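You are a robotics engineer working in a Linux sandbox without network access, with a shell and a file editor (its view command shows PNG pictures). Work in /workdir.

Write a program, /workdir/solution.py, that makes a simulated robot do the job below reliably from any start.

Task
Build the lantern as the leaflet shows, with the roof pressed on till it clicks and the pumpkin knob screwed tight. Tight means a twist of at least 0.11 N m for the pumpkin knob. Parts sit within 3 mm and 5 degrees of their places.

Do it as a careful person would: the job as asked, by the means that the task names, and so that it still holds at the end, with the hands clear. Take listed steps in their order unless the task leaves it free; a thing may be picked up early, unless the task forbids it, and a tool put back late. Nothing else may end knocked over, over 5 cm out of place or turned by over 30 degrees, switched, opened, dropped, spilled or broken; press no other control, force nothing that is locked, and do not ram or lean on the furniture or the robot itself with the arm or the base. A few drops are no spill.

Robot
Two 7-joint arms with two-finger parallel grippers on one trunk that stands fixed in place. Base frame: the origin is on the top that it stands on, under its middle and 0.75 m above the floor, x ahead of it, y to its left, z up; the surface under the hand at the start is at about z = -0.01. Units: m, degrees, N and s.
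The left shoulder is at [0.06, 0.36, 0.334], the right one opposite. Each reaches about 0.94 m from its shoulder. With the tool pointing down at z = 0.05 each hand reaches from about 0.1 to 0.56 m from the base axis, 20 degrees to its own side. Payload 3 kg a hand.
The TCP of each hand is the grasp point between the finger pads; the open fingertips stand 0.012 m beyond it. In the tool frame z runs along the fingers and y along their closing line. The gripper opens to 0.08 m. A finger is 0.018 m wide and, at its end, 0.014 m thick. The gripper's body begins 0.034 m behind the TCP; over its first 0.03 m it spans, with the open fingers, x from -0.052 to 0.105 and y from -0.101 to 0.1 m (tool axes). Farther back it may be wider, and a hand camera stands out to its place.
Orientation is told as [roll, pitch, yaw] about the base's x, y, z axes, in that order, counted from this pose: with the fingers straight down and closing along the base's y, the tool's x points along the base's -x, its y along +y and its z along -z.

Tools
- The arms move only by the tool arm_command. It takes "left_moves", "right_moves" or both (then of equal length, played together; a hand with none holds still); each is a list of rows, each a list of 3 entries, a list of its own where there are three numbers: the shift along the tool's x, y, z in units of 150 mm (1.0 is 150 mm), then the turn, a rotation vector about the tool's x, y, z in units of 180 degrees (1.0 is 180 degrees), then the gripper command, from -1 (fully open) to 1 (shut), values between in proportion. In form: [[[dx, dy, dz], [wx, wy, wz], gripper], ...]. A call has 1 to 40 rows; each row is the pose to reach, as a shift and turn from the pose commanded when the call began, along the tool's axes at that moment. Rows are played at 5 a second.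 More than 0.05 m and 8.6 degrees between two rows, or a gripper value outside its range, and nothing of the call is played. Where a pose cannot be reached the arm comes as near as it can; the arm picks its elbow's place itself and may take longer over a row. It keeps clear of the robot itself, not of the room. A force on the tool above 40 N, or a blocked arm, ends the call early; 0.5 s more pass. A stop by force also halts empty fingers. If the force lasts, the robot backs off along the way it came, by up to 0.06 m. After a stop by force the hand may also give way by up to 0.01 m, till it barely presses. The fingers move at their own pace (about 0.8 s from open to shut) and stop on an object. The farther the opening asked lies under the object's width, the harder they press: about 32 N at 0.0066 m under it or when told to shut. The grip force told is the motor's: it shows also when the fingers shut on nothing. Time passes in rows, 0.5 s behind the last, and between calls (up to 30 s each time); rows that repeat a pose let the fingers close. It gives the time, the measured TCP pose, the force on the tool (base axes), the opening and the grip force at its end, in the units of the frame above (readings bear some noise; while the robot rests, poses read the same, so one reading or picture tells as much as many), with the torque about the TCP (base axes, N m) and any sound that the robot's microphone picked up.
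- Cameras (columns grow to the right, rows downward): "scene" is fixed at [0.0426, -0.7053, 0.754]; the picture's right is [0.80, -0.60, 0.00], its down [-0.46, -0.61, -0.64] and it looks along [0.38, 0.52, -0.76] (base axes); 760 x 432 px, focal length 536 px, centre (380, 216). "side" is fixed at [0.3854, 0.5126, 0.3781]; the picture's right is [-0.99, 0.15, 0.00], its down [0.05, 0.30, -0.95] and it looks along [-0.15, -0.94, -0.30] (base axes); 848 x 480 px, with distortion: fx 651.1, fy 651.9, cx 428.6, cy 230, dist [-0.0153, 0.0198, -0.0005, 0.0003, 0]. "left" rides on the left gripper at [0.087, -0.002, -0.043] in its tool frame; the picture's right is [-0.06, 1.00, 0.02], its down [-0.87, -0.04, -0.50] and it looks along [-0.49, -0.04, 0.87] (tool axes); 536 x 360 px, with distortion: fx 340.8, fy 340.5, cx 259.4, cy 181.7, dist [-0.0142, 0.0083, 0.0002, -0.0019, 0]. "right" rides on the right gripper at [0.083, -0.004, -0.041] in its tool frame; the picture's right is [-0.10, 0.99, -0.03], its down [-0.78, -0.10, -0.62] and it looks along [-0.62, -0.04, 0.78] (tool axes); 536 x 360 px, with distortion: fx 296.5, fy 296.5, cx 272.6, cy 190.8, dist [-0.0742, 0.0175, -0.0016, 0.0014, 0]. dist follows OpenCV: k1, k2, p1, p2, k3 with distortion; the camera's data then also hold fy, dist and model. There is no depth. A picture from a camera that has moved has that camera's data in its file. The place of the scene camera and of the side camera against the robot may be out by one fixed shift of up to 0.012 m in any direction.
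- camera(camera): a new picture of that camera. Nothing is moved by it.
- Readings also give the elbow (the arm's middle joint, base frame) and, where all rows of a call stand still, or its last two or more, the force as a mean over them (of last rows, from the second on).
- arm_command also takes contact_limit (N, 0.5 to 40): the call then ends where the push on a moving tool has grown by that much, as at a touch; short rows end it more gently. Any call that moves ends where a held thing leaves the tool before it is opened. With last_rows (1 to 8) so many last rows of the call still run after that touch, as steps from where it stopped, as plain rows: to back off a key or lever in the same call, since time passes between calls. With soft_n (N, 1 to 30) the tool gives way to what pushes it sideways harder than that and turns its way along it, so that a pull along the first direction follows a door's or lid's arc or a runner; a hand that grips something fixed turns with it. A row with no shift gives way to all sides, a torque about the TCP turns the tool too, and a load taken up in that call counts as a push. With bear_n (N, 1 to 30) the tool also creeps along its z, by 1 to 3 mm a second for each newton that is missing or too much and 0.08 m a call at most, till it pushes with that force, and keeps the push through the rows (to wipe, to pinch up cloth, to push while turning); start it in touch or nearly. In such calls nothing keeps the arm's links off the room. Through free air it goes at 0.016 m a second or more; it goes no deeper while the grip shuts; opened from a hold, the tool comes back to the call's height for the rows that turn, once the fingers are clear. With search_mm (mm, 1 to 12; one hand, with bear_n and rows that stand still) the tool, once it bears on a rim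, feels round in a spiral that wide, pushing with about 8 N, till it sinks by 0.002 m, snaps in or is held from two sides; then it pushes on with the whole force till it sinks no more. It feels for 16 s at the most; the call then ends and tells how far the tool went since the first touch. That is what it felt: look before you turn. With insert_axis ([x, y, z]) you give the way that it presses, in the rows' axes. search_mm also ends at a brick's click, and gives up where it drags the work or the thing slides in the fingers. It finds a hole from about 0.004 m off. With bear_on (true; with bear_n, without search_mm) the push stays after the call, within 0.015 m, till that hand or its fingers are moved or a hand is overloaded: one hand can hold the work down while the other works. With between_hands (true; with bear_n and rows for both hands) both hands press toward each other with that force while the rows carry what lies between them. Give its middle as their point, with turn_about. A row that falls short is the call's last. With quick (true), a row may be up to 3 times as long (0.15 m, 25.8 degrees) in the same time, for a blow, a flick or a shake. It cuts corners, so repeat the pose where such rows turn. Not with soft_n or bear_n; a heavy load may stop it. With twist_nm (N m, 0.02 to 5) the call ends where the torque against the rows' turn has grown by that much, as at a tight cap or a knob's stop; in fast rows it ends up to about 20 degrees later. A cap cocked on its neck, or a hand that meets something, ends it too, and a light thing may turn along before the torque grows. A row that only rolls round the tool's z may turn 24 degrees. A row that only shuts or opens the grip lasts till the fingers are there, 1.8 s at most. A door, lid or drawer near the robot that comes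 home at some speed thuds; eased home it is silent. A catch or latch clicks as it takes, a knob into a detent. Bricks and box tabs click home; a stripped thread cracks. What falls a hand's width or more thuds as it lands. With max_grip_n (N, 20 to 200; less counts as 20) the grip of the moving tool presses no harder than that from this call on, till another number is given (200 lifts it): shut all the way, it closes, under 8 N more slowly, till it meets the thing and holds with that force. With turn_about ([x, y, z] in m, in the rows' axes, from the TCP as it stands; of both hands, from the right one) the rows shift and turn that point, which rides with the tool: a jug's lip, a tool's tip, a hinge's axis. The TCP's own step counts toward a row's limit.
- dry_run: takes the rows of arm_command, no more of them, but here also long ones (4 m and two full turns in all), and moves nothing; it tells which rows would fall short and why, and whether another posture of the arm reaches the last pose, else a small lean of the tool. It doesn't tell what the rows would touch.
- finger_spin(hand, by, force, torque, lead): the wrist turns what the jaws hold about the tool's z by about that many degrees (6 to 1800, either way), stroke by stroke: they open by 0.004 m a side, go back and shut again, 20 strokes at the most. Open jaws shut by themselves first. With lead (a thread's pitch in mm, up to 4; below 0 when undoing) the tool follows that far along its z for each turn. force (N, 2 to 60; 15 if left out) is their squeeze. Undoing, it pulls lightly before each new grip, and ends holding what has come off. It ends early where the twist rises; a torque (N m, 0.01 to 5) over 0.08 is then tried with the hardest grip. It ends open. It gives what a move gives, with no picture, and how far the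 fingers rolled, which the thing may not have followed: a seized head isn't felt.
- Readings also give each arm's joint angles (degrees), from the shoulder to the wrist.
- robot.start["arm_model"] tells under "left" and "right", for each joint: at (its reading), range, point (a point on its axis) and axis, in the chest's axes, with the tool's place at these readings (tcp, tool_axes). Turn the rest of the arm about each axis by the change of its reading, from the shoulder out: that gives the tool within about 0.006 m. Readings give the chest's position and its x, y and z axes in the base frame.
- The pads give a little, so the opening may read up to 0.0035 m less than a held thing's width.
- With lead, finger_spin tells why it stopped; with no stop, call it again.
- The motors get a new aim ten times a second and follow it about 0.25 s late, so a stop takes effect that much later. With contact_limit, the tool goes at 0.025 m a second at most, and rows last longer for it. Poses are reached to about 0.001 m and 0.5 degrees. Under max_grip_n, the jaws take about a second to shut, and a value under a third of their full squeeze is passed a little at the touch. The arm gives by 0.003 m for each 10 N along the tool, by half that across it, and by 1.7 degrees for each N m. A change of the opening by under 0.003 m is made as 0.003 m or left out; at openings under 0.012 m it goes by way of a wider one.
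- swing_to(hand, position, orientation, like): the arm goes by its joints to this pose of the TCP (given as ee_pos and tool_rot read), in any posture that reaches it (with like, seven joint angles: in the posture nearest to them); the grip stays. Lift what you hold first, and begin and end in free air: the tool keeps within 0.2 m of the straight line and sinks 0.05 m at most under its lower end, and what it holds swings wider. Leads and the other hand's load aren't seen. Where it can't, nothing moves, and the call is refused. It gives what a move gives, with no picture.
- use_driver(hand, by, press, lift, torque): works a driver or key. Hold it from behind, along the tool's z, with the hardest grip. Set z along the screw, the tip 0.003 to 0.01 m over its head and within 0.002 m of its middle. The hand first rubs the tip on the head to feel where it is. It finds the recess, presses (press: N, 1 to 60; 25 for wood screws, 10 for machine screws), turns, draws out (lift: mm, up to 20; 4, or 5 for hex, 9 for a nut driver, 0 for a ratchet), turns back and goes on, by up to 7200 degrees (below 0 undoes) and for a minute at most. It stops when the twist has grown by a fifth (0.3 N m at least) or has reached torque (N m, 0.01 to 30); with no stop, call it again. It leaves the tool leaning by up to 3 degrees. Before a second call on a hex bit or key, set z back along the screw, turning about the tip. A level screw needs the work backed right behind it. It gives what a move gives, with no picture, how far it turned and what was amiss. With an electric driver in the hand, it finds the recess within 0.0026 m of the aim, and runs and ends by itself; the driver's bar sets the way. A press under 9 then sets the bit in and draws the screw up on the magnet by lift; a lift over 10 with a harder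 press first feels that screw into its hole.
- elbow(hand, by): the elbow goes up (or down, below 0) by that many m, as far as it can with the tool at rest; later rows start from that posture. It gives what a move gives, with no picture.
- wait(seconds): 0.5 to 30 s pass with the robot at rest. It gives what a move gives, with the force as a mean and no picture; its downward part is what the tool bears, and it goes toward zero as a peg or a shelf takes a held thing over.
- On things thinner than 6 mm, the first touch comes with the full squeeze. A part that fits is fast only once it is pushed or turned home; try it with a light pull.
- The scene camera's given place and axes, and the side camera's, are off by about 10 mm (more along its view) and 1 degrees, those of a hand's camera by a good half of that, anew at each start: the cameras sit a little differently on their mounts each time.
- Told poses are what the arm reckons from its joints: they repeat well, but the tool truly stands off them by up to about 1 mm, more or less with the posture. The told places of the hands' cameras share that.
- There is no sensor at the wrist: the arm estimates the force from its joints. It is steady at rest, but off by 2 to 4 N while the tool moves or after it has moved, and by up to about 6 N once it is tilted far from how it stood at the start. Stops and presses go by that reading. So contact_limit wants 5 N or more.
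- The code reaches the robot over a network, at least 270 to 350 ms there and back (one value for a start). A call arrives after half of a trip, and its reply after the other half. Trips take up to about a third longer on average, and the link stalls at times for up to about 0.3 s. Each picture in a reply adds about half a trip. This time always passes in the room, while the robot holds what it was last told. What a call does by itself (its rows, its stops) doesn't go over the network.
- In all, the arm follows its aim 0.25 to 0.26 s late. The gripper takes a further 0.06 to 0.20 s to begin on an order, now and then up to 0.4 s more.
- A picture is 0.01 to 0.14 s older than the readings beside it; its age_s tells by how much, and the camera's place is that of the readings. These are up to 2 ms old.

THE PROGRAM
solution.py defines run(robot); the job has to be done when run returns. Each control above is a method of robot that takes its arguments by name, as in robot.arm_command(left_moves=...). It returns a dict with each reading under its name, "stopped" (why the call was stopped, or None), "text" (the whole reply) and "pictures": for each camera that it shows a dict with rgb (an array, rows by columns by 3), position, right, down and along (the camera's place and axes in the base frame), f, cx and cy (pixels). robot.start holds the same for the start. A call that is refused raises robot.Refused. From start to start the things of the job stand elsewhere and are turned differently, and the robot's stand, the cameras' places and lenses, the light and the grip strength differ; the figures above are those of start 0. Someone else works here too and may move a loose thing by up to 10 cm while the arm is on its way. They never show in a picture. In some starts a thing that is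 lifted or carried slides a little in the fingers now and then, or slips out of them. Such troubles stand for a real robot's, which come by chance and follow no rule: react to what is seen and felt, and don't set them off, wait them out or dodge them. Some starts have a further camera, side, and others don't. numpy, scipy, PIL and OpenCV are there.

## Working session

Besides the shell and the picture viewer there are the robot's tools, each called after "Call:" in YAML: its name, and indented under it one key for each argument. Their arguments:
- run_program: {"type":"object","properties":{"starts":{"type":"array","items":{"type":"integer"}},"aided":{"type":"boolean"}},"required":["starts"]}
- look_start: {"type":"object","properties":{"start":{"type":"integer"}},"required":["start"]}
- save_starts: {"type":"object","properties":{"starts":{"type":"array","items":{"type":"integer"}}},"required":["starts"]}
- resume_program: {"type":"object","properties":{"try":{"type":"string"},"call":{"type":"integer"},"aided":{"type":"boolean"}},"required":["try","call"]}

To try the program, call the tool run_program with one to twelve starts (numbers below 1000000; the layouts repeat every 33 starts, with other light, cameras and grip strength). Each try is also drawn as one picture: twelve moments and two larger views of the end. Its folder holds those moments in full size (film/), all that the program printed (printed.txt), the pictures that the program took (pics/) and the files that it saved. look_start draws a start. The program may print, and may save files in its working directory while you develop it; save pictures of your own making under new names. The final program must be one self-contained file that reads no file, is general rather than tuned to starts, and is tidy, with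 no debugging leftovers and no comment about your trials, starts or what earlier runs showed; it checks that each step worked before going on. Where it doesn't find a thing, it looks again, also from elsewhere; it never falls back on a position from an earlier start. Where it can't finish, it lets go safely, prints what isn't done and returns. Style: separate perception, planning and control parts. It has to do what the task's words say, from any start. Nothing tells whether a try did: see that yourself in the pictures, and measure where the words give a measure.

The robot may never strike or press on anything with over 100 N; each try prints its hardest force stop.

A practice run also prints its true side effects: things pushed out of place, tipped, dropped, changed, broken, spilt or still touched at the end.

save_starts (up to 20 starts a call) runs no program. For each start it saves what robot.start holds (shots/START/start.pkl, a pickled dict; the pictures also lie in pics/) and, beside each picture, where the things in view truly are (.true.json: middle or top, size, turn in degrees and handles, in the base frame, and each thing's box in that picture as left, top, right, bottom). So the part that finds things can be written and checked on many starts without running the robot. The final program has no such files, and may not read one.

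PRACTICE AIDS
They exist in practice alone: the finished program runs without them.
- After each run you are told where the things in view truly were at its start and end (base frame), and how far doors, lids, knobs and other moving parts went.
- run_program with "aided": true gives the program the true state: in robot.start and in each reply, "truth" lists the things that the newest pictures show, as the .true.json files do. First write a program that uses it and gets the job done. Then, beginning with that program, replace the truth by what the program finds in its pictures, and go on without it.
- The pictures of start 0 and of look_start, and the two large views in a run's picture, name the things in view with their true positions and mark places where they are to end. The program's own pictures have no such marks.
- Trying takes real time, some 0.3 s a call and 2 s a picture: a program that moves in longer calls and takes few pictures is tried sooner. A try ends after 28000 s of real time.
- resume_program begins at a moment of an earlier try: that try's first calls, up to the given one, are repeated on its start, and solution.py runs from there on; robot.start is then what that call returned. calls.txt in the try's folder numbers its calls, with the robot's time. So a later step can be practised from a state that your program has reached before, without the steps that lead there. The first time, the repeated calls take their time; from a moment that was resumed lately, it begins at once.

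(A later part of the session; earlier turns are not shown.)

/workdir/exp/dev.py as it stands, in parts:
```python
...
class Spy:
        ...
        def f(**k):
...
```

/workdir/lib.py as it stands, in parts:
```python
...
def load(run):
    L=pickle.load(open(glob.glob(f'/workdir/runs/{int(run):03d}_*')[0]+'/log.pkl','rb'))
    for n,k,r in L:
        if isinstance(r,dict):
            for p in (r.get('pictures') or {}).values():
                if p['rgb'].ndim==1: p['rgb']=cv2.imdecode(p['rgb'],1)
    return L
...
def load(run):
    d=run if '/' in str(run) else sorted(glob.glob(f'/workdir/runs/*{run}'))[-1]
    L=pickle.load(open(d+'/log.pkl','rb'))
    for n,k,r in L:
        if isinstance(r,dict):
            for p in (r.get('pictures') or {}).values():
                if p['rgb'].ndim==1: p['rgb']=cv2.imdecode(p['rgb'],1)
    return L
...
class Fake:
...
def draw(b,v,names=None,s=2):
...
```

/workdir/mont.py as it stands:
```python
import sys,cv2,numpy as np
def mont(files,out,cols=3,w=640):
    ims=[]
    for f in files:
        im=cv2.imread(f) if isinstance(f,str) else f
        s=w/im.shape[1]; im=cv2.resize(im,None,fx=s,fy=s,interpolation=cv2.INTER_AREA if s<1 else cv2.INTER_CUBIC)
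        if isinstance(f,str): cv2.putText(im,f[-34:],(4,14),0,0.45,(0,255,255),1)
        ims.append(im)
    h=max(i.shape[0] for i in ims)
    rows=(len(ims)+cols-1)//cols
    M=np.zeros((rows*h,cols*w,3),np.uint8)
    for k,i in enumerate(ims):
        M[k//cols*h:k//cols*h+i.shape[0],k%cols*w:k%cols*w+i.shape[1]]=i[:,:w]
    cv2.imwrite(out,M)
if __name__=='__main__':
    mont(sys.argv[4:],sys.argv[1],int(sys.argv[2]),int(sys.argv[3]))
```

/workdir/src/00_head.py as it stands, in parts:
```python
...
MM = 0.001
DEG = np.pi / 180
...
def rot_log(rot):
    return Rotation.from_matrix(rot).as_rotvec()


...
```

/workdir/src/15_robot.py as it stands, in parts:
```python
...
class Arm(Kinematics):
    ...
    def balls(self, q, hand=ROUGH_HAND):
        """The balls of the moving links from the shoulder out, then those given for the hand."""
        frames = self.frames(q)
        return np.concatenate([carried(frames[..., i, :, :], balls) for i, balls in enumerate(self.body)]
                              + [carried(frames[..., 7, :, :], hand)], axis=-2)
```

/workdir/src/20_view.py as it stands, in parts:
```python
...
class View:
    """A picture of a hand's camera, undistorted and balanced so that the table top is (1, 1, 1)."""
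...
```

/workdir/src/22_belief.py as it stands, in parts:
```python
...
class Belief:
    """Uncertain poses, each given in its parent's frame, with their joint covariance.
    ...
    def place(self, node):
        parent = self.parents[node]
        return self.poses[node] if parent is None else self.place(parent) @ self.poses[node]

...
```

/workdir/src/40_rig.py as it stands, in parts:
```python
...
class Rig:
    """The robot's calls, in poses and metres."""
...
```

```bash
cd /workdir && cat src/26_relief.py exp/dev.py mk dg sh ed.py lib.py ov.py; ls; ls runs* 2>/dev/null | head -30
```

```text
def texture(view):
    """The picture at half size with its shading taken out."""
    small = cv2.pyrDown(view.light) ** (1 / GAMMA)
    return small - cv2.GaussianBlur(small, (0, 0), 3)


def stereo_points(belief, view, partners, levels):
    """The view's edges in space, where two partner views agree on their height."""
    def pooled(a, b):
        return cv2.blur(cv2.transform(a * b, np.ones((1, 3))), (7, 7))

    camera, pixels, own = belief.camera(view), view.grid(2), texture(view)
    half, energy = np.diag([0.5, 0.5, 1.0]), pooled(own, own)
    rays = camera[:3, :3] @ np.linalg.inv(half @ view.lens)
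    match = np.zeros((len(partners) + 1, len(levels)) + own.shape[:2], np.float32)
    for k, partner in enumerate(partners):
        there, image = belief.camera(partner), texture(partner)
        for i, z in enumerate(levels):
            plane = np.eye(3) + np.outer(camera[:3, 3] - there[:3, 3], UP) / (z - camera[2, 3])
            moved = cv2.warpPerspective(image, half @ partner.lens @ there[:3, :3].T @ plane @ rays,
                                        own.shape[1::-1], flags=cv2.INTER_LINEAR | cv2.WARP_INVERSE_MAP)
            match[k, i] = 2 * pooled(own, moved) / (energy + pooled(moved, moved) + 0.001)
    match = np.sort(match, axis=0)[-2:].mean(0)
    heights, top = levels[match.argmax(0)], match.max(0)
    rival = np.where(abs(levels[:, None, None] - heights) > 0.025, match, -1).max(0)
    slope = np.sqrt((np.array(np.gradient(own, axis=(0, 1))) ** 2).sum((0, 3)))
    free = sample(cv2.erode(view.robot_depth, np.ones((5, 5))), pixels / view.COARSE, cv2.INTER_NEAREST) > 1
    sure = (top > 0.7) & (rival < top - 0.15) & free & (slope > 0.4 * cv2.dilate(slope, np.ones((11, 11))))
    return view.on_level(camera, pixels[sure], heights[sure, None])


def find_board(points, level, rng):
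    """The largest leaning board among the points: (points on all of its face, which points it explains)."""
    trios = points[rng.integers(len(points), size=(600, 1)).repeat(3, 1)]
    trios[:, 1:] = points[cKDTree(points).query(trios[:, 1:] + rng.normal(0, 0.06, (600, 2, 3)))[1]]
    normals = unit(np.cross(trios[:, 1] - trios[:, 0], trios[:, 2] - trios[:, 0]))
    close = abs(points @ normals.T - (normals * trios[:, 0]).sum(1)) < 0.004
    on = close[:, (close.sum(0) * (abs(abs(normals[:, 2]) - 0.6) < 0.15)).argmax()]
    for _ in range(3):
        if on.sum() < 80:
            return None
        middle = points[on].mean(0)
        normal = np.linalg.svd(points[on] - middle, full_matrices=False)[2][2]
        across = unit(np.cross(normal, UP))
        side, off = (points - middle) @ across, abs((points - middle) @ normal)
        marks = np.sort(side[off < 0.005])
        run = max(np.split(marks, np.flatnonzero(np.diff(marks) > 0.07) + 1), key=len)
        on = (off < 0.005) & (side >= run[0]) & (side <= run[-1])
    nearby = (off < 0.02) & (side > run[0] - 0.01) & (side < run[-1] + 0.01)
    if np.ptp(run) < 0.1 or on.sum() < 0.6 * nearby.sum() or abs(normal[2]) > 0.8:
        return None
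    rise = np.cross(normal, across)
    sides, heights = np.meshgrid(np.arange(run[0], run[-1], 0.008), np.arange(level, TALLEST, 0.007))
    face = middle + sides.reshape(-1, 1) * across + (heights.reshape(-1, 1) - middle[2]) * rise / rise[2]
    return face, nearby


def map_clutter(belief, views, robot_balls, rng):
    """Points on all that stands on the table besides the parts and the robot.

    Leaflets are completed to their full height. Other things count as twice as tall
    as they are seen to be, since thin rods on top of them may have been missed.
    """
    level = belief.place("table")[2, 3]
    levels = level + 0.5 - 1 / np.linspace(1 / 0.51, 1 / (0.5 - TALLEST), 90)
    points = np.vstack([stereo_points(belief, view, [v for v in views[max(k - 2, 0):k + 3]
                                                     if v is not view and v.hand == view.hand], levels)
                        for k, view in enumerate(views)])
    points = points[points[:, 2] > level + 0.007]
    points = points[cKDTree(points).query(points, 12)[0][:, -1] < 0.012]
    points = thinned(points, 0.005)
    points = points[between(np.pad(points, ((0, 0), (0, 1)))[:, None], robot_balls) > 0.025]
    for part in belief.parts():
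        local = apply(inverse(belief.place(part)), points)
        points = points[((local < SHAPES[part].low - 0.018) | (local > SHAPES[part].high + 0.018)).any(1)]
    faces = []
    while len(points) > 150 and (board := find_board(points, level, rng)):
        faces.append(board[0])
        points = points[~board[1]]
    columns = [points + np.outer(points[:, 2] - level, UP) * share for share in np.linspace(-0.5, 1, 7)]
    return np.vstack(faces + [thinned(np.vstack(columns), 0.008)])




import pickle, time, traceback
np.set_printoptions(suppress=True,linewidth=220,precision=4)
class Spy:
    def __init__(s,r):
        s.r=r; s.start=r.start; s.Refused=r.Refused; s.log=[('start',{},r.start)]; s.fits=[]; s.states=[]; s.t0=time.process_time(); s.truth=r.start.get('truth')
    def __getattr__(s,n):
        def f(**k):
            try: r=getattr(s.r,n)(**k)
            except s.r.Refused as e:
                s.log.append((n,k,str(e))); print('  #',n,'REFUSED',str(e)[:300]); raise
            s.log.append((n,k,r)); h=k.get('hand') or k.get('camera') or ('left' if 'left_moves' in k else 'right' if 'right_moves' in k else None)
            if r.get('truth'): s.truth=r['truth']
            extra={a:b for a,b in r.items() if not a.startswith(('left_','right_','chest','left joints','right joints')) and a not in('text','pictures','truth','time','stops so far') and b}
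            if n=='camera': print('  #%d'%(len(s.log)-1),n,h,'cpu %.0f'%(time.process_time()-s.t0))
            elif n=='dry_run': print('  #%d'%(len(s.log)-1),n,h,extra)
            elif h: print('  #%d'%(len(s.log)-1),n,h,r['time'],r[h+'_ee_pos'],r[h+'_tool_rot'],'q',np.round(r[h+'_joint angles']).astype(int),('dq %.0f'%abs(np.subtract(k['like'],r[h+'_joint angles'])).max() if 'like' in k else ''),'F',r[h+'_contact_force'],r[h+'_torque'][2],'g',r[h+'_gripper_width'],r[h+'_gripper_force'],extra or '')
            elif extra: print('  #%d'%(len(s.log)-1),n,extra)
            return r
        return f
def DEBUG(kind,*a):
    n=len(SPY.log)-1
    if kind=='update':
        views,b,tally,names=a
        print('  update',' '.join('%s%s=%s'%('*'*(p in names),p.split()[0],'+'.join('%d/%d'%tuple(c) for c in (t if len(t)<3 else [t.sum(0)]))) for p,t in tally.items() if t[:,1].sum()>10 or p in names))
        SPY.fits.append((n,dict(b.poses),dict(b.parents),[(v.hand,v.stance) for v in views]))
    elif kind=='find': print('  find',a[0],np.sort(a[1])[::-1][:4].round(2))
    elif kind=='plan': print('  PLAN',a[0],[m and (m.hand,round(float(m.cost),1),(m.postures[-1]/DEG).round().astype(int).tolist()) for m in a[1:]])
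    elif kind=='slip':
        sc=a[1].scene; p,l=sc.taken_from; SPY.wait(seconds=1.5); r=SPY.camera(camera='scene'); [SPY.camera(camera=h) for h in HANDS if sc.held(h)]
        T=[t for t in (r.get('truth') or [])+(SPY.truth or []) if t['name'].endswith({'knob':'pumpkin knob'}.get(a[0],a[0]))]
        print('SLIP',a[0],((sc.belief.place(a[0])-sc.belief.place(p)@l)[:3,3]/MM).round()); print('  truth',T[:1])
    elif kind=='step':
        print('STEP',a[0],'at',n,'cpu %.0f'%(time.process_time()-SPY.t0)); s=a[1].scene
        SPY.states.append((n,a[0],dict(poses=dict(s.belief.poses),parents=dict(s.belief.parents),cov=s.belief.cov.copy(),stances=dict(s.stances),clutter=s.clutter,homes=dict(s.homes),done=list(a[1].done))))
    else: print('  '+kind,*[(x/MM).round(2).tolist() if isinstance(x,np.ndarray) else x for x in a])
_run=run
def run(robot):
    global SPY
    SPY=Spy(robot)
    try: _run(SPY)
    except Exception: print('CRASH',traceback.format_exc())
    finally:
        for n,k,r in SPY.log:
            if isinstance(r,dict):
                for p in (r.get('pictures') or {}).values():
                    if p['rgb'].ndim==3: p['rgb']=cv2.imencode('.jpg',p['rgb'],[cv2.IMWRITE_JPEG_QUALITY,95,cv2.IMWRITE_JPEG_SAMPLING_FACTOR,cv2.IMWRITE_JPEG_SAMPLING_FACTOR_444])[1].ravel()
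        pickle.dump(SPY.log,open('log.pkl','wb')); pickle.dump((SPY.fits,SPY.states),open('fits.pkl','wb')); print(' '*4000)
#!/bin/bash
# mk [extra files]: builds solution.py from src plus extras
cd /workdir; cat src/*.py "$@" > solution.py; python3 -m py_compile solution.py
#!/usr/bin/env python3
"""dg [RUN] : digest of all starts of a run"""
import glob,sys,re
run=sys.argv[1] if len(sys.argv)>1 else sorted(glob.glob('/workdir/runs/*'))[-1].split('/')[-1][:3]
for d in sorted(glob.glob(f'/workdir/runs/{int(run):03d}_*'),key=lambda d:int(re.findall(r'\d+',d)[1])):
    t=open(d+'/printed.txt').read(); out=[]; last=None; n='0'
    for l in t.splitlines():
        if m:=re.match(r'  #(\d+)',l): n=m[1]
        if m:=re.match(r'STEP (\w+).* at (\d+)',l):
            if m[1]!=last: out.append(f'[{m[1]}@{m[2]}]'); last=m[1]
        elif 'REFUSED' in l: out+=[f'ref@{n}']*(not out or not out[-1].startswith('ref@'))
        elif l.startswith('  #') and (m:=re.search(r"'stopped': '[^:]*: (.{0,28})",l)): out.append(f'<{m[1]}@{n}>')
        elif l.startswith('  #') and (m:=re.search(r"'heard': (.{0,28})",l)): out.append(f'~{m[1]}@{n}')
        elif l.startswith('CRASH'): out.append('\n'+'\n'.join(x for x in t[t.index('CRASH'):].strip().splitlines()[-7:] if '^^' not in x)); break
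        elif l.strip() and not l.startswith((' ','stroke')): out.append(l.replace('Setback: ','!')[:110]+'@'+n)
    print(d.split('_')[-1],' '.join(out))
#!/bin/bash
# sh START : printed.txt of the latest run of that start
d=$(ls -d /workdir/runs/*_start$1 | tail -1); grep -v '^ *$' $d/printed.txt | sed 's/arm_command/go/; s/, /,/g'
def sub(f,a,b):
    import glob; f=glob.glob('/workdir/src/'+f+'*')[0] if '/' not in f and '.' not in f else f
    s=open(f).read(); assert s.count(a)==1,(f,a,s.count(a)); open(f,'w').write(s.replace(a,b))
def span(f,a,z,b):
    import glob; f=glob.glob('/workdir/src/'+f+'*')[0] if '/' not in f and '.' not in f else f
    s=open(f).read(); assert s.count(a)==1,(f,a,s.count(a)); i=s.index(a); j=s.index(z,i+1) if z else len(s); open(f,'w').write(s[:i]+b+s[j:])
import os; os.environ['OMP_NUM_THREADS']='1'; os.environ['OPENBLAS_NUM_THREADS']='1'
import glob,pickle,sys,time
for f in sorted(glob.glob('/workdir/src/*.py')): exec(compile(open(f).read(),f,'exec'))
from mont import mont
from lay import truth
np.set_printoptions(suppress=True,linewidth=220,precision=4)
def load(run):
    L=pickle.load(open(glob.glob(f'/workdir/runs/{int(run):03d}_*')[0]+'/log.pkl','rb'))
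    for n,k,r in L:
        if isinstance(r,dict):
            for p in (r.get('pictures') or {}).values():
                if p['rgb'].ndim==1: p['rgb']=cv2.imdecode(p['rgb'],1)
    return L
def startno(run): return int(glob.glob(f'/workdir/runs/{int(run):03d}_*')[0].split('start')[1])
def load(run):
    d=run if '/' in str(run) else sorted(glob.glob(f'/workdir/runs/*{run}'))[-1]
    L=pickle.load(open(d+'/log.pkl','rb'))
    for n,k,r in L:
        if isinstance(r,dict):
            for p in (r.get('pictures') or {}).values():
                if p['rgb'].ndim==1: p['rgb']=cv2.imdecode(p['rgb'],1)
    return L
TN={'frame':'lantern frame','roof':'lantern roof','candle':'battery candle','knob':'pumpkin knob','holder':'pane holder',**{k:k for k in PANES}}
class Fake:
    def __init__(s,st): s.start=st
def views_of(L,limit=99):
    rig=Rig(Fake(L[0][2])); sc=Scene(); V=[]; T={}
    for n,k,r in L[1:]:
        if not isinstance(r,dict): continue
        if 'left_ee_pos' in r: rig.reading=r
        if n=='camera':
            for t in r.get('truth') or []: T.setdefault(t['name'],t)
            h=k['camera']; p=r['pictures'][h]; B=rig.arms[h].bracket; V.append(View(p,h,sc.stand(h,rig.joints(h),camera_pose(p)@inverse(B)),B,rig.balls()))
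            if len(V)>=limit: break
    return rig,sc,V,T
def draw(b,v,names=None,s=2):
    im=cv2.resize((v.light**(1/2.2)*150).clip(0,255).astype(np.uint8)[...,::-1],None,fx=s,fy=s,interpolation=cv2.INTER_CUBIC)
    for n in names or b.parts():
        if not in_view(b,v,n): continue
        o=visible_outline(b,v,n)
        if not len(o[0]): continue
        r,w,_=edge_terms(b,v,n,o,2)
        for a,x,c in zip(v.project(b.camera(v),apply(b.place(n),o[0]))[0],r,w): cv2.circle(im,tuple((a*s+(s-1)/2).round().astype(int)),1,(0,255,0) if abs(x)<1.2 and c>.15 else (0,0,255),-1)
    return im
DEBUG=lambda *a: None
"""ov.py RUN n1 n2 ... : overlays of the last fit at call n (or raw picture)"""
from lib import *
os.system("rm -f v/a.png")
run=sys.argv[1]; d=run if '/' in run else sorted(glob.glob(f'runs/*_start{run}'))[-1]; L=load(d); F,S=pickle.load(open(d+'/fits.pkl','rb')); ims=[]
rig=Rig(Fake(L[0][2]))
for n in map(int,sys.argv[2:]):
    f=[f for f in F if f[0]>=n]; 
    if not f or f[0][0]>n+3:
        while L[n][0]!='camera': n+=1
        im=cv2.resize(list(L[n][2]['pictures'].values())[0]['rgb'][...,::-1],None,fx=2,fy=2); cv2.putText(im,str(n),(3,22),0,.8,(0,255,255),2); ims.append(im); continue
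    n=f[0][0]; f=[x for x in f if x[0]==n][-1]; b=Belief(f[1],f[2],np.zeros((6*len(f[1]),)*2))
    for j,(h,st) in enumerate(f[3]):
        k=n-len(f[3])+1+j; rig.reading=[r for c,_,r in L[:k] if isinstance(r,dict) and 'left_ee_pos' in r][-1]
        v=View(L[k][2]['pictures'][h],h,st,rig.arms[h].bracket,rig.balls()); im=draw(b,v); cv2.putText(im,f'{k} {h}',(3,22),0,.8,(0,255,255),2); ims.append(im)
mont(ims,'v/a.png',2 if len(ims)<7 else 3,900 if len(ims)<7 else 620)
__pycache__
dg
ed.py
exp
lay.py
lib.py
mk
mont.py
old
ov.py
p5
pics
pr
runs
sh
shots
solution.py
src
start0
sw.py
sw2.py
sw3.py
sw4.py
sw5.py
sw6.py
sw7.py
swP.npy
t1.py
t2.py
t3.py
t4.py
t5.py
t5lib.py
t6.py
t7.py
v
003_start7
004_start7
005_start2
006_start2
007_start2
008_start2
009_start2
010_start2
011_start0
012_start100
012_start103
012_start105
012_start109
012_start111
012_start116
012_start117
012_start122
012_start125
012_start128
013_start0
014_start0
015_start0
016_start0
017_start0
018_start2
019_start0
019_start1
019_start2
019_start3
019_start5
```

View /workdir/start0/pics/000_scene.png

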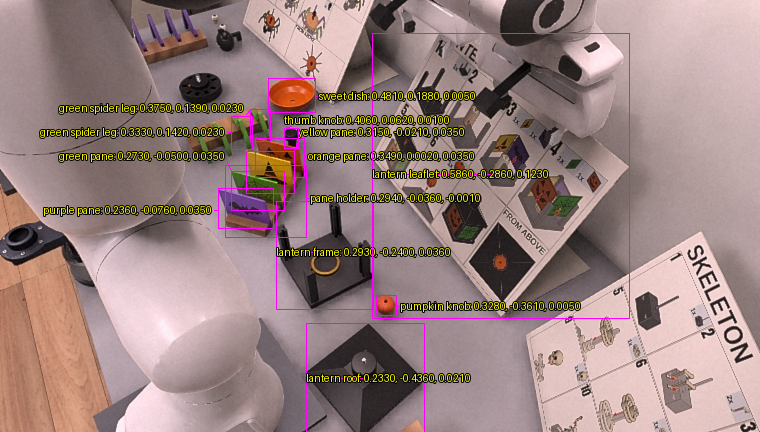

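```bash
cd /workdir && ./dg 22; df -h /workdir | tail -1; du -sh runs old
```

```text
start0 [candle@68] !the left hand cannot get at the candle that way@74 !the right hand cannot get at the candle that way@84 !the right hand cannot get at the candle that way@94 ref@98 !the left hand cannot get at the candle that way@110 !the right hand cannot get at the candle that way@122 !the left hand cannot get at the candle that way@133 Done: []@133
start1 [candle@67] [yellow@117] [purple@178] [green@240] [orange@302] ref@320 !the orange pane was not where it had been@345 ref@348 !the orange pane was not where it had been@371 ref@374 !the orange pane was not where it had been@395 ref@396 [roof@447] <the force on the tool passed@468> ~'snap'}@521 [knob@527] !the knob was not where it had been@559 Done: ['candle', 'yellow pane', 'purple pane', 'green pane', 'orange pane', 'roof', 'knob']@716
start2 [candle@66] [yellow@104] [purple@157] [green@213] [orange@270] [roof@328] ~'snap'}@385 [knob@391] ref@408 Done: ['candle', 'yellow pane', 'purple pane', 'green pane', 'orange pane', 'roof', 'knob']@538
start3 [candle@67] [yellow@117] [purple@211] [green@265] [orange@348] !the orange pane was not where it had been@413 !the orange pane was not where it had been@423 !the orange pane was not where it had been@433 !the orange pane was not where it had been@443 !the orange pane was not where it had been@453 !the orange pane was not where it had been@463 Done: ['candle', 'yellow pane', 'purple pane', 'green pane']@463
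start5 [candle@67] !the candle was not where it had been@83 ref@98 [yellow@123] [purple@166] [green@225] [orange@286] !the orange pane was not where it had been@303 [roof@343] ~'snap'}@385 [knob@391] Done: ['candle', 'yellow pane', 'purple pane', 'green pane', 'orange pane', 'roof', 'knob']@559
start6 [candle@64] ref@78 !the candle was not where it had been@92 [yellow@127] [purple@188] [green@233] <the held thing left the tool@245> SLIP green pane [-0. -4. 39.]@248 !the green pane slipped out of the fingers@248 [orange@300] [roof@356] ~'snap'}@404 [knob@410] !the right hand cannot get at the knob that way@418 !the right hand cannot get at the knob that way@424 !the right hand cannot get at the knob that way@429 !the right hand cannot get at the knob that way@438 !the right hand cannot get at the knob that way@444 !the right hand cannot get at the knob that way@449 Done: ['candle', 'yellow pane', 'purple pane', 'green pane', 'orange pane', 'roof']@449
start7 [candle@67] !the candle was not where it had been@83 [yellow@123] [purple@181] [green@237] [orange@286] ref@306 [roof@350] ~'snap'}@418 [knob@424] ref@442 !the knob was not where it had been@459 !the knob cannot be brought to its seat@459 !the knob cannot be brought to its seat@459 !the knob cannot be brought to its seat@459 !the knob cannot be brought to its seat@459 !the knob cannot be brought to its seat@459 Done: ['candle', 'yellow pane', 'purple pane', 'green pane', 'orange pane', 'roof']@459
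start8 [candle@65] [yellow@103] [purple@149] !the purple pane does not go into its seat@380 !the purple pane does not go into its seat@587 ref@594 !the purple pane does not go into its seat@771 !the purple pane does not go into its seat@973 !the purple pane does not go into its seat@1170 !the purple pane does not go into its seat@1363 Done: ['candle', 'yellow pane']@1363
/dev/vda        252G  3.0G   79G   4% /
1.2G	runs
95M	old
```

```bash
cd /workdir && ./sh 8 | sed -n '/STEP purple/,/#262/p' | grep -v ' camera ' | cut -c1-210 | head -70
```

```text
STEP purple pane at 149 cpu 26
  PLAN purple pane [('left',2.3,[-53,16,0,-147,0,162,30]),None]
  #150 go left 249.2 [0.2963,-0.0937,0.1366] [0.3,-0.2,-171.3] q [  57   12    5  135   -1   32 -108]  F [0.7,-0.1,-0.8] -0.18 g 0.02 0.1 
  #151 swing_to left 252.1 [0.3313,0.0031,0.1521] [-0.2,0.0,-83.1] q [ 57   2  -4 147   1  31 -31] dq 4 F [2.5,-1.1,1.4] -0.12 g 0.02 0.0 
  update frame=85/111 holder=103/109 *purple=68/80 green=71/82 orange=72/79 knob=18/19 yellow=12/14
  #154 dry_run left {}
  #155 go left 258.0 [0.3347,0.0031,0.0965] [-0.2,0.0,-83.1] q [ 56  11  -3 147   2  22 -32]  F [2.1,-0.5,1.1] -0.09 g 0.02 0.0 
  update frame=57/72 holder=131/136 *purple=106/111 green=72/85 orange=49/54 knob=12/13
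  #158 go left 262.3 [0.3349,0.003,0.0672] [-0.2,0.0,-83.1] q [ 52  16   0 146   0  18 -31]  F [1.9,0.1,0.4] -0.18 g 0.02 0.0 
  #159 go left 263.7 [0.3312,0.003,0.0671] [-0.2,0.0,-83.1] q [ 52  16   1 146   0  18 -31]  F [3.1,-0.6,1.2] -0.22 g 0.02 0.0 
  #160 go left 265.2 [0.3313,0.003,0.067] [-0.2,0.0,-83.1] q [ 52  16   1 146   0  18 -31]  F [3.1,-0.5,1.2] -0.23 g 0.003 30.1 
  #161 go left 268.5 [0.331,0.0032,0.1521] [-0.2,0.0,-83.1] q [ 51   2   1 147   0  31 -31]  F [0.7,-1.4,-0.7] -0.18 g 0.003 29.8 
STEP purple pane at 161 cpu 31
  #162 go left 269.7 [0.3318,0.0025,0.1623] [-0.2,0.0,-83.1] q [ 51   0   2 147   0  32 -31]  F [2.2,-0.3,0.1] -0.26 g 0.003 29.8 
  #163 swing_to left 271.3 [0.4389,0.001,0.2439] [4.4,-1.8,-67.0] q [ 46   1  -2 133  -5  43 -19] dq 2 F [1.5,-0.3,-1.9] -0.13 g 0.003 29.9 
  #164 swing_to left 273.6 [0.351,-0.1336,0.1853] [0.3,0.0,-81.5] q [ 60  15   0 122   0  43 -22] dq 0 F [2.4,-0.9,-1.4] -0.14 g 0.003 29.8 
  #165 swing_to right 277.5 [0.1071,-0.0836,0.7358] [9.8,-19.1,117.6] q [ -9 -43  23  86  50 141 -75] dq 2 F [-0.6,-1.9,-0.9] 0.06 g 0.08 0.0 
  #166 swing_to right 279.9 [0.0245,-0.1277,0.641] [24.3,-3.2,96.1] q [ 39 -49  13 112  36 129 -31] dq 1 F [-0.4,-1.5,0.6] -0.01 g 0.08 0.1 
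  #167 swing_to right 282.3 [-0.0294,-0.1864,0.4999] [14.2,21.0,83.7] q [ 85 -56   5 138  22 116  12] dq 2 F [0.2,0.3,0.7] 0.08 g 0.08 0.0 
  #168 swing_to right 284.7 [-0.0592,-0.2702,0.333] [-16.4,22.4,72.3] q [133 -61  -3 164   8 103  57] dq 3 F [-1.1,-0.8,-0.4] 0.1 g 0.08 0.1 
  #169 swing_to right 287.5 [0.1175,-0.1768,0.1746] [-79.9,40.9,89.0] q [122   0   2 169 -47  90  40] dq 2 F [-1.7,-0.6,-3.0] 0.49 g 0.08 0.0 
  update *frame=278/302+89/133 holder=0/0+21/21 green=0/0+33/34 orange=0/0+21/24 roof=47/50+30/30 knob=24/25+26/39 candle=50/54+35/43 yellow=35/36+11/11 *purple=80/99+70/76
  misfit purple pane [[-0.59,0.62,-25.7],[1.01,0.83,-25.88],[0.21,0.7,-25.8],[0.2,0.75,-25.79]]
  #173 go left 293.8 [0.3503,-0.1331,0.1592] [0.2,0.3,-80.6] q [ 60  18   0 122   0  40 -21]  F [1.1,0.3,1.0] -0.13 g 0.003 29.8 
  update *frame=275/314+90/133 holder=0/0+21/21 green=0/0+33/34 orange=0/0+21/24 roof=33/35+30/30 knob=23/30+23/38 candle=62/65+36/43 yellow=37/41+9/11 *purple=94/99+65/67
  misfit purple pane [[1.11,0.01,-4.02],[1.78,0.1,-3.7],[1.44,0.04,-3.87],[1.44,0.06,-3.85]]
  #177 go left 299.7 [0.3512,-0.1336,0.1556] [0.5,-0.1,-79.9] q [ 60  18   0 122  -1  39 -20]  F [1.8,0.1,-1.0] -0.11 g 0.003 30.1 
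  update *frame=270/313+89/132 holder=0/0+21/21 green=0/0+33/34 orange=0/0+20/24 roof=33/35+30/30 knob=23/28+22/38 candle=63/69+39/43 yellow=38/42+9/11 *purple=70/79+64/67
  misfit purple pane [[0.28,1.0,-0.15],[-0.03,0.96,-0.53],[0.12,0.98,-0.34],[0.12,0.97,-0.35]]
  #181 go left 305.4 [0.3515,-0.1327,0.1546] [0.5,0.1,-80.5] q [ 59  18   0 122  -1  39 -20]  F [1.9,-0.2,-1.1] -0.1 g 0.003 29.9 
  update *frame=270/312+89/132 holder=0/0+21/21 green=0/0+33/34 orange=0/0+21/24 roof=31/32+30/30 knob=24/28+22/38 candle=65/69+37/43 yellow=37/42+10/12 *purple=73/78+61/65
  misfit purple pane [[-0.42,-0.15,0.51],[0.22,-0.06,0.3],[-0.1,-0.12,0.41],[-0.1,-0.1,0.4]]
  #185 go left 311.2 [0.3518,-0.1326,0.1556] [0.1,0.1,-79.9] q [ 59  18   1 122   0  39 -20]  F [2.2,0.4,-0.1] -0.04 g 0.003 30.1 
  update *frame=272/312+88/132 holder=0/0+21/21 green=0/0+33/34 orange=0/0+21/24 roof=33/34+30/30 knob=24/29+24/38 candle=61/68+36/43 yellow=39/43+10/12 *purple=97/99+63/66
  misfit purple pane [[0.32,0.09,-0.25],[0.3,0.08,-0.57],[0.31,0.08,-0.42],[0.31,0.08,-0.4]]
  #189 go left 316.8 [0.3521,-0.1326,0.1552] [0.5,0.3,-79.9] q [ 59  18   1 122  -1  39 -20]  F [1.2,0.5,0.7] -0.07 g 0.003 30.0 
  update *frame=272/341+89/132 holder=0/0+21/21 green=0/0+33/34 orange=0/0+21/24 roof=31/32+30/30 knob=23/26+23/38 candle=64/68+38/43 yellow=39/42+10/12 *purple=72/78+62/66
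  misfit purple pane [[-0.54,-0.41,-0.16],[-0.53,-0.41,-0.05],[-0.54,-0.41,-0.1],[-0.54,-0.41,-0.11]]
  #193 go left 322.5 [0.3519,-0.1331,0.1552] [-0.1,0.3,-79.7] q [ 58  19   1 122  -1  40 -20]  F [1.8,-0.2,0.3] 0.05 g 0.003 30.2 
  update *frame=276/317+87/132 holder=0/0+21/21 green=0/0+33/34 orange=0/0+21/24 roof=32/33+30/30 knob=24/29+23/38 candle=59/68+36/43 yellow=38/43+10/12 *purple=71/78+64/67
  misfit purple pane [[0.4,0.17,-0.02],[0.12,0.13,0.11],[0.26,0.15,0.03],[0.26,0.14,0.05]]
  #197 go left 328.2 [0.3513,-0.1327,0.1551] [0.2,0.4,-80.0] q [ 58  18   1 122  -1  40 -20]  F [2.1,0.3,0.0] -0.11 g 0.003 29.8 
  update *frame=262/318+89/132 holder=0/0+21/21 green=0/0+33/34 orange=0/0+21/24 roof=30/31+30/30 knob=24/29+26/39 candle=62/69+35/43 yellow=38/43+10/12 *purple=71/78+63/66
  #201 go left 332.9 [0.3518,-0.1318,0.1515] [0.2,0.4,-80.0] q [ 58  19   1 122  -1  39 -20]  F [0.3,5.1,7.3] -0.24 g 0.003 30.1 
  update *frame=257/304+89/131 holder=0/0+21/21 green=0/0+33/34 orange=0/0+20/24 roof=28/29+30/30 knob=23/27+25/39 candle=62/68+37/43 yellow=39/43+10/12 *purple=71/75+63/66
  depth purple pane [[0.14,-1.6,1.2],[0.23,-1.59,1.54],[0.18,-1.6,1.37],[0.18,-1.6,1.37]]
  #205 go left 337.2 [0.3515,-0.1329,0.1587] [0.4,0.1,-80.0] q [ 58  18   2 122  -1  40 -20]  F [0.9,0.4,-0.6] -0.17 g 0.003 30.2 
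  update *frame=267/313+96/132 holder=0/0+21/21 green=0/0+33/34 orange=0/0+21/24 roof=37/38+30/30 knob=24/28+24/39 candle=57/64+36/43 yellow=37/42+9/12 *purple=70/77+65/68
  misfit purple pane [[-0.01,-0.04,0.41],[0.08,-0.03,0.48],[0.04,-0.04,0.45],[0.04,-0.03,0.44]]
  #209 go left 342.9 [0.352,-0.1325,0.159] [0.2,0.3,-79.8] q [ 60  18   0 122   0  40 -20]  F [2.0,-1.8,2.4] -0.06 g 0.003 29.8 
  update *frame=272/312+91/133 holder=0/0+21/21 green=0/0+33/34 orange=0/0+22/24 roof=32/34+30/30 knob=25/30+26/39 candle=60/65+36/43 yellow=40/42+9/12 *purple=71/78+62/67
  misfit purple pane [[-0.23,-0.49,-4.02],[-0.36,-0.51,-3.73],[-0.3,-0.5,-3.87],[-0.3,-0.5,-3.88]]
  #213 go left 348.4 [0.3514,-0.1334,0.1557] [0.2,0.3,-80.1] q [ 60  18   0 122   0  40 -20]  F [2.4,0.3,0.0] -0.06 g 0.003 30.2 
  update *frame=276/315+91/132 holder=0/0+20/21 green=0/0+33/34 orange=0/0+21/24 roof=33/34+30/30 knob=24/29+25/39 candle=61/67+37/43 yellow=37/41+10/12 *purple=93/98+63/66
  misfit purple pane [[0.23,-0.02,-0.85],[0.79,0.06,-0.51],[0.51,0.01,-0.68],[0.51,0.03,-0.68]]
  #217 go left 354.0 [0.352,-0.1331,0.1547] [0.0,-0.3,-79.7] q [ 59  18   0 122   0  39 -20]  F [1.8,0.7,-0.3] -0.14 g 0.003 29.6 
  update *frame=246/308+89/132 holder=0/0+21/21 green=0/0+33/34 orange=0/0+22/24 roof=34/36+30/30 knob=23/28+23/38 candle=61/67+35/43 yellow=37/42+9/11 *purple=70/78+62/66
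  misfit purple pane [[-0.15,0.69,0.79],[-0.21,0.68,0.05],[-0.18,0.69,0.42],[-0.18,0.69,0.43]]
  #221 go left 359.7 [0.3516,-0.1328,0.155] [0.3,0.1,-79.5] q [ 59  18   0 122  -1  39 -20]  F [0.5,0.0,0.7] -0.08 g 0.003 29.8 
  update *frame=269/310+90/132 holder=0/0+21/21 green=0/0+33/34 orange=0/0+22/24 roof=35/37+30/30 knob=24/28+24/38 candle=66/69+36/43 yellow=38/43+9/11 *purple=71/78+63/66
  misfit purple pane [[0.08,-0.16,0.2],[-0.21,-0.2,0.06],[-0.07,-0.17,0.13],[-0.06,-0.18,0.13]]
  #225 go left 365.6 [0.3518,-0.133,0.1548] [0.2,0.3,-79.8] q [ 59  19   1 122  -1  40 -20]  F [1.5,0.1,0.1] -0.01 g 0.003 30.2 
  update *frame=268/317+88/132 holder=0/0+21/21 green=0/0+33/34 orange=0/0+22/24 roof=33/34+30/30 knob=24/28+23/38 candle=67/69+37/43 yellow=38/42+9/11 *purple=70/77+62/66
  misfit purple pane [[-0.19,-0.14,0.23],[-0.04,-0.12,0.39],[-0.11,-0.13,0.31],[-0.11,-0.13,0.31]]
  #229 go left 370.4 [0.352,-0.1323,0.1521] [0.2,0.3,-79.8] q [ 59  19   1 122  -1  39 -20]  F [0.0,5.1,6.9] -0.02 g 0.003 30.1 
  update *frame=259/307+89/131 holder=0/0+21/21 green=0/0+33/34 orange=0/0+20/23 roof=28/30+30/30 knob=22/26+23/38 candle=64/69+36/43 yellow=38/42+10/11 *purple=70/75+62/65
  depth purple pane [[-0.23,-1.18,0.33],[-0.15,-1.17,0.76],[-0.19,-1.17,0.55],[-0.19,-1.17,0.55]]
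  #233 go left 374.7 [0.3521,-0.133,0.159] [0.2,0.4,-79.8] q [ 59  18   1 122  -1  40 -20]  F [1.1,0.6,0.1] -0.11 g 0.003 30.1 
  update *frame=271/311+90/131 holder=0/0+22/22 green=0/0+33/34 orange=0/0+21/23 roof=34/36+30/30 knob=24/30+23/38 candle=60/65+38/43 yellow=38/40+9/11 *purple=71/79+65/68
  misfit purple pane [[-0.3,-0.53,-0.02],[-0.19,-0.51,0.55],[-0.24,-0.52,0.26],[-0.24,-0.52,0.26]]
```

```bash
cd /workdir && python3 ov.py 8 198 202 && ls runs/022_start8 runs/022_start8/film | head -40
```

```text
runs/022_start8:
calls.txt
film
film.png
fits.pkl
log.pkl
pics
printed.txt
solution.py

runs/022_start8/film:
00_0s.png
01_43s.png
02_106s.png
03_194s.png
04_300s.png
05_460s.png
06_665s.png
07_822s.png
08_1016s.png
09_1319s.png
10_1622s.png
11_1918s.png
```

View /workdir/v/a.png

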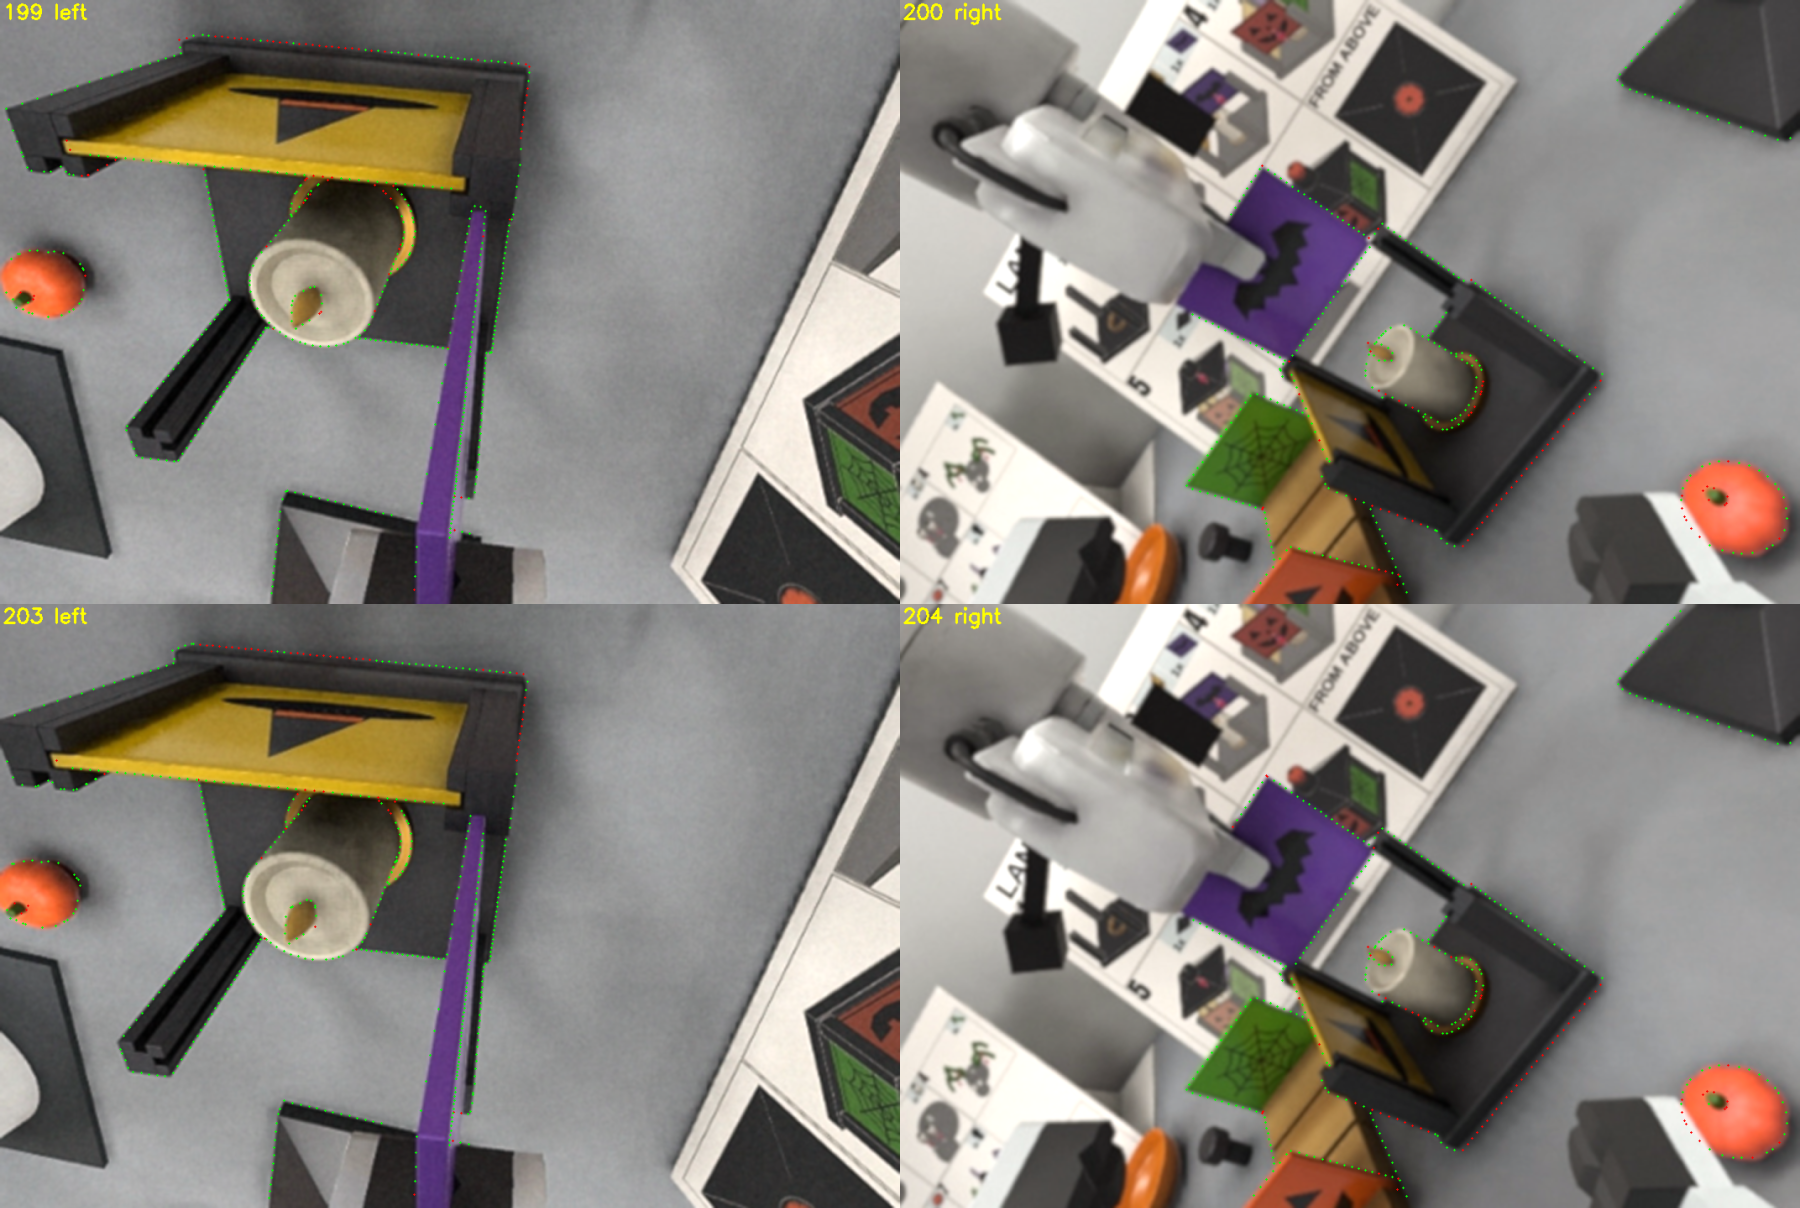

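```bash
cd /workdir && cat > fy.py <<'E'
"""fy.py START n0 n1 : history of fitted mounts, grip and frame"""
from lib import *
run=sys.argv[1]; d=run if '/' in run else sorted(glob.glob(f'runs/*_start{run}'))[-1]; F,S=pickle.load(open(d+'/fits.pkl','rb'))
L=pickle.load(open(d+'/log.pkl','rb'))
def v(p): return np.append(p[:3,3]/MM,rot_log(p[:3,:3])/DEG).round(2)
for n,P,par,vs in F:
    if int(sys.argv[2])<=n<=int(sys.argv[3]):
        b=Belief(P,par); T={t['name']:t for t in (L[n][2].get('truth') or [])}
        print(n,'L',v(P['left']),'R',v(P['right']),'grip',v(P['grip']) if 'grip' in P else '', 'frame',v(b.place('frame'))[[0,1,2,5]])
print([t for t in L[int(sys.argv[3])][2]['truth'] if 'frame' in t['name'] or 'pane' in t['name']])
E
python3 fy.py 8 60 200
```

```text
65 L [ 2.3  -3.27 -1.8   0.39  0.03  0.57] R [ 6.31  4.59 -2.99  0.14 -0.17 -0.09] grip  frame [ 302.47 -140.77   -3.95    8.32]
69 L [ 3.06 -3.15 -1.34  0.36 -0.01  0.55] R [ 6.14  4.76 -2.93  0.15 -0.16 -0.08] grip  frame [ 302.83 -140.79   -4.      8.31]
73 L [ 3.17 -3.2  -1.06  0.36 -0.04  0.55] R [ 6.11  4.75 -2.97  0.15 -0.17 -0.08] grip  frame [ 302.8  -140.86   -3.89    8.31]
85 L [ 3.09 -3.66 -0.76  0.3  -0.04  0.55] R [ 5.97  4.84 -3.04  0.15 -0.15 -0.07] grip [ 0.65  0.03 -0.94 -0.12 -0.71 -0.01] frame [ 302.81 -140.93   -4.02    8.35]
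89 L [ 3.09 -3.73 -0.83  0.28 -0.03  0.54] R [ 5.95  4.84 -3.03  0.15 -0.14 -0.06] grip [ 0.49  0.03 -1.05 -0.16 -0.38 -0.02] frame [ 302.79 -140.81   -4.16    8.38]
93 L [ 3.11 -3.74 -0.85  0.28 -0.03  0.54] R [ 5.94  4.88 -3.06  0.16 -0.14 -0.07] grip [ 0.45  0.03 -1.09 -0.18 -0.26 -0.03] frame [ 302.85 -140.73   -4.19    8.4 ]
97 L [ 3.11 -3.71 -0.84  0.29 -0.03  0.54] R [ 5.95  4.88 -3.07  0.16 -0.14 -0.07] grip [ 0.47  0.04 -0.56 -0.18  0.13 -0.03] frame [ 302.82 -140.74   -4.21    8.41]
103 L [ 3.12 -3.79 -0.78  0.27 -0.03  0.53] R [ 6.03  4.8  -3.08  0.15 -0.15 -0.07] grip  frame [ 302.79 -140.82   -4.23    8.41]
107 L [ 3.08 -3.8  -1.    0.28 -0.03  0.55] R [ 5.93  4.78 -3.16  0.15 -0.14 -0.06] grip  frame [ 302.9  -140.93   -4.19    8.38]
111 L [ 3.08 -3.89 -1.02  0.27 -0.03  0.54] R [ 5.94  4.76 -3.19  0.14 -0.14 -0.06] grip  frame [ 302.93 -140.98   -4.16    8.4 ]
123 L [ 3.1  -3.85 -0.99  0.27 -0.04  0.54] R [ 5.89  4.87 -3.23  0.15 -0.13 -0.06] grip [-0.4  -0.    1.24 -0.1  -0.17  0.17] frame [ 302.96 -141.17   -4.15    8.52]
127 L [ 3.12 -3.87 -1.02  0.26 -0.04  0.54] R [ 5.87  4.89 -3.25  0.15 -0.13 -0.06] grip [-0.47 -0.01  1.37 -0.12 -0.08  0.23] frame [ 302.91 -141.27   -4.14    8.56]
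131 L [ 3.12 -3.84 -1.02  0.26 -0.04  0.54] R [ 5.82  4.91 -3.25  0.15 -0.12 -0.06] grip [-0.61 -0.02  1.34 -0.13 -0.13  0.24] frame [ 302.94 -141.22   -4.14    8.58]
135 L [ 3.13 -3.84 -1.03  0.26 -0.04  0.55] R [ 5.79  4.92 -3.26  0.15 -0.12 -0.06] grip [-0.6  -0.02  1.35 -0.13 -0.11  0.25] frame [ 302.92 -141.23   -4.13    8.58]
139 L [ 3.13 -3.83 -1.05  0.26 -0.04  0.55] R [ 5.76  4.92 -3.28  0.15 -0.11 -0.06] grip [-0.61 -0.02  1.3  -0.14 -0.14  0.27] frame [ 302.93 -141.29   -4.11    8.6 ]
143 L [ 3.14 -3.83 -1.07  0.26 -0.04  0.55] R [ 5.74  4.93 -3.27  0.16 -0.11 -0.06] grip [-0.59 -0.04  1.19 -0.02 -0.09  0.28] frame [ 302.92 -141.23   -4.12    8.6 ]
149 L [ 3.13 -3.83 -1.06  0.26 -0.04  0.55] R [ 5.74  4.93 -3.28  0.16 -0.11 -0.05] grip  frame [ 302.93 -141.24   -4.12    8.59]
153 L [ 3.16 -3.83 -1.05  0.27 -0.04  0.55] R [ 5.76  5.   -3.33  0.16 -0.11 -0.05] grip  frame [ 302.95 -141.36   -4.08    8.59]
157 L [ 3.16 -3.82 -1.09  0.27 -0.04  0.55] R [ 5.76  4.99 -3.33  0.16 -0.11 -0.05] grip  frame [ 302.95 -141.35   -4.08    8.59]
172 L [ 3.35 -3.94 -0.83  0.26 -0.03  0.53] R [ 5.82  4.69 -3.23  0.15 -0.15 -0.06] grip [-1.28 -0.16 -0.12  0.42 -0.21  1.21] frame [ 302.96 -141.11   -4.33    8.29]
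176 L [ 3.39 -3.96 -0.82  0.25 -0.03  0.53] R [ 5.85  4.7  -3.23  0.15 -0.15 -0.07] grip [-1.22 -0.21 -0.26  0.34 -0.18  1.48] frame [ 303.08 -141.08   -4.33    8.32]
180 L [ 3.41 -3.97 -0.82  0.25 -0.03  0.53] R [ 5.89  4.71 -3.23  0.15 -0.16 -0.07] grip [-1.18 -0.22 -0.29  0.28 -0.23  1.53] frame [ 303.1  -141.13   -4.32    8.32]
184 L [ 3.42 -3.96 -0.82  0.25 -0.03  0.53] R [ 5.93  4.72 -3.22  0.15 -0.16 -0.07] grip [-1.13 -0.23 -0.37  0.24 -0.32  1.54] frame [ 302.98 -141.14   -4.31    8.31]
188 L [ 3.44 -3.95 -0.82  0.25 -0.03  0.52] R [ 5.95  4.72 -3.22  0.15 -0.16 -0.07] grip [-1.09 -0.25 -0.45  0.23 -0.29  1.66] frame [ 302.98 -141.16   -4.3     8.32]
192 L [ 3.45 -3.96 -0.82  0.25 -0.03  0.52] R [ 5.97  4.73 -3.21  0.15 -0.17 -0.07] grip [-1.05 -0.25 -0.4   0.2  -0.29  1.68] frame [ 303.   -141.16   -4.29    8.33]
196 L [ 3.45 -3.95 -0.81  0.25 -0.03  0.52] R [ 5.99  4.73 -3.2   0.15 -0.17 -0.07] grip [-1.08 -0.26 -0.4   0.18 -0.26  1.68] frame [ 303.05 -141.1    -4.3     8.34]
200 L [ 3.45 -3.96 -0.83  0.25 -0.04  0.53] R [ 6.01  4.73 -3.2   0.15 -0.17 -0.07] grip [-0.99 -0.26 -0.53  0.16 -0.34  1.69] frame [ 303.05 -141.18   -4.3     8.33]
[{'name': 'lantern frame', 'centre': [0.303, -0.141, 0.041], 'size': [0.116, 0.116, 0.092], 'yaw': 98.0, 'tilt': 0, 'foot_top_z': [-0.005, 0.087]}, {'name': 'orange pane', 'centre': [0.237, -0.009, 0.04], 'size': [0.089, 0.003, 0.077], 'yaw': 97.0, 'tilt': 3, 'foot_top_z': [0.001, 0.078]}, {'name': 'green pane', 'centre': [0.374, 0.007, 0.04], 'size': [0.089, 0.003, 0.077], 'yaw': -83.0, 'tilt': 3, 'foot_top_z': [0.001, 0.078]}, {'name': 'purple pane', 'centre': [0.351, -0.134, 0.128], 'size': [0.089, 0.003, 0.077], 'yaw': 100.0, 'tilt': 0, 'foot_top_z': [0.089, 0.166]}, {'name': 'yellow pane', 'centre': [0.295, -0.094, 0.048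], 'size': [0.089, 0.003, 0.077], 'yaw': -171.0, 'tilt': 0, 'foot_top_z': [0.009, 0.086]}, {'name': 'pane holder', 'centre': [0.308, -0.001, 0.004], 'size': [0.08, 0.176, 0.018], 'yaw': -83.0, 'tilt': 0, 'foot_top_z': [-0.005, 0.013]}]
```

```bash
cd /workdir && cat > zm.py <<'E'
"""zm.py START n x0 y0 x1 y1 [n ...]: zoomed overlay"""
from lib import *
run=sys.argv[1]; d=run if '/' in run else sorted(glob.glob(f'runs/*_start{run}'))[-1]; L=load(d); F,S=pickle.load(open(d+'/fits.pkl','rb')); ims=[]
rig=Rig(Fake(L[0][2])); A=list(map(int,sys.argv[2:]))
for k,x0,y0,x1,y1 in zip(*[iter(A)]*5):
    n=[f for f in F if f[0]>=k][0][0]; f=[x for x in F if x[0]==n][-1]; b=Belief(f[1],f[2],np.zeros((6*len(f[1]),)*2))
    h,st=f[3][k-n-1]; rig.reading=[r for c,_,r in L[:k] if isinstance(r,dict) and 'left_ee_pos' in r][-1]
    v=View(L[k][2]['pictures'][h],h,st,rig.arms[h].bracket,rig.balls()); s=4; ims.append(draw(b,v,s=s)[y0*s:y1*s,x0*s:x1*s])
H=max(i.shape[0] for i in ims); cv2.imwrite('v/a.png',np.hstack([np.pad(i,((0,H-i.shape[0]),(0,4),(0,0))) for i in ims]))
E
python3 zm.py 8 171 230 110 310 360 175 230 110 310 360 199 230 110 310 360
```

```text
(no output)
```

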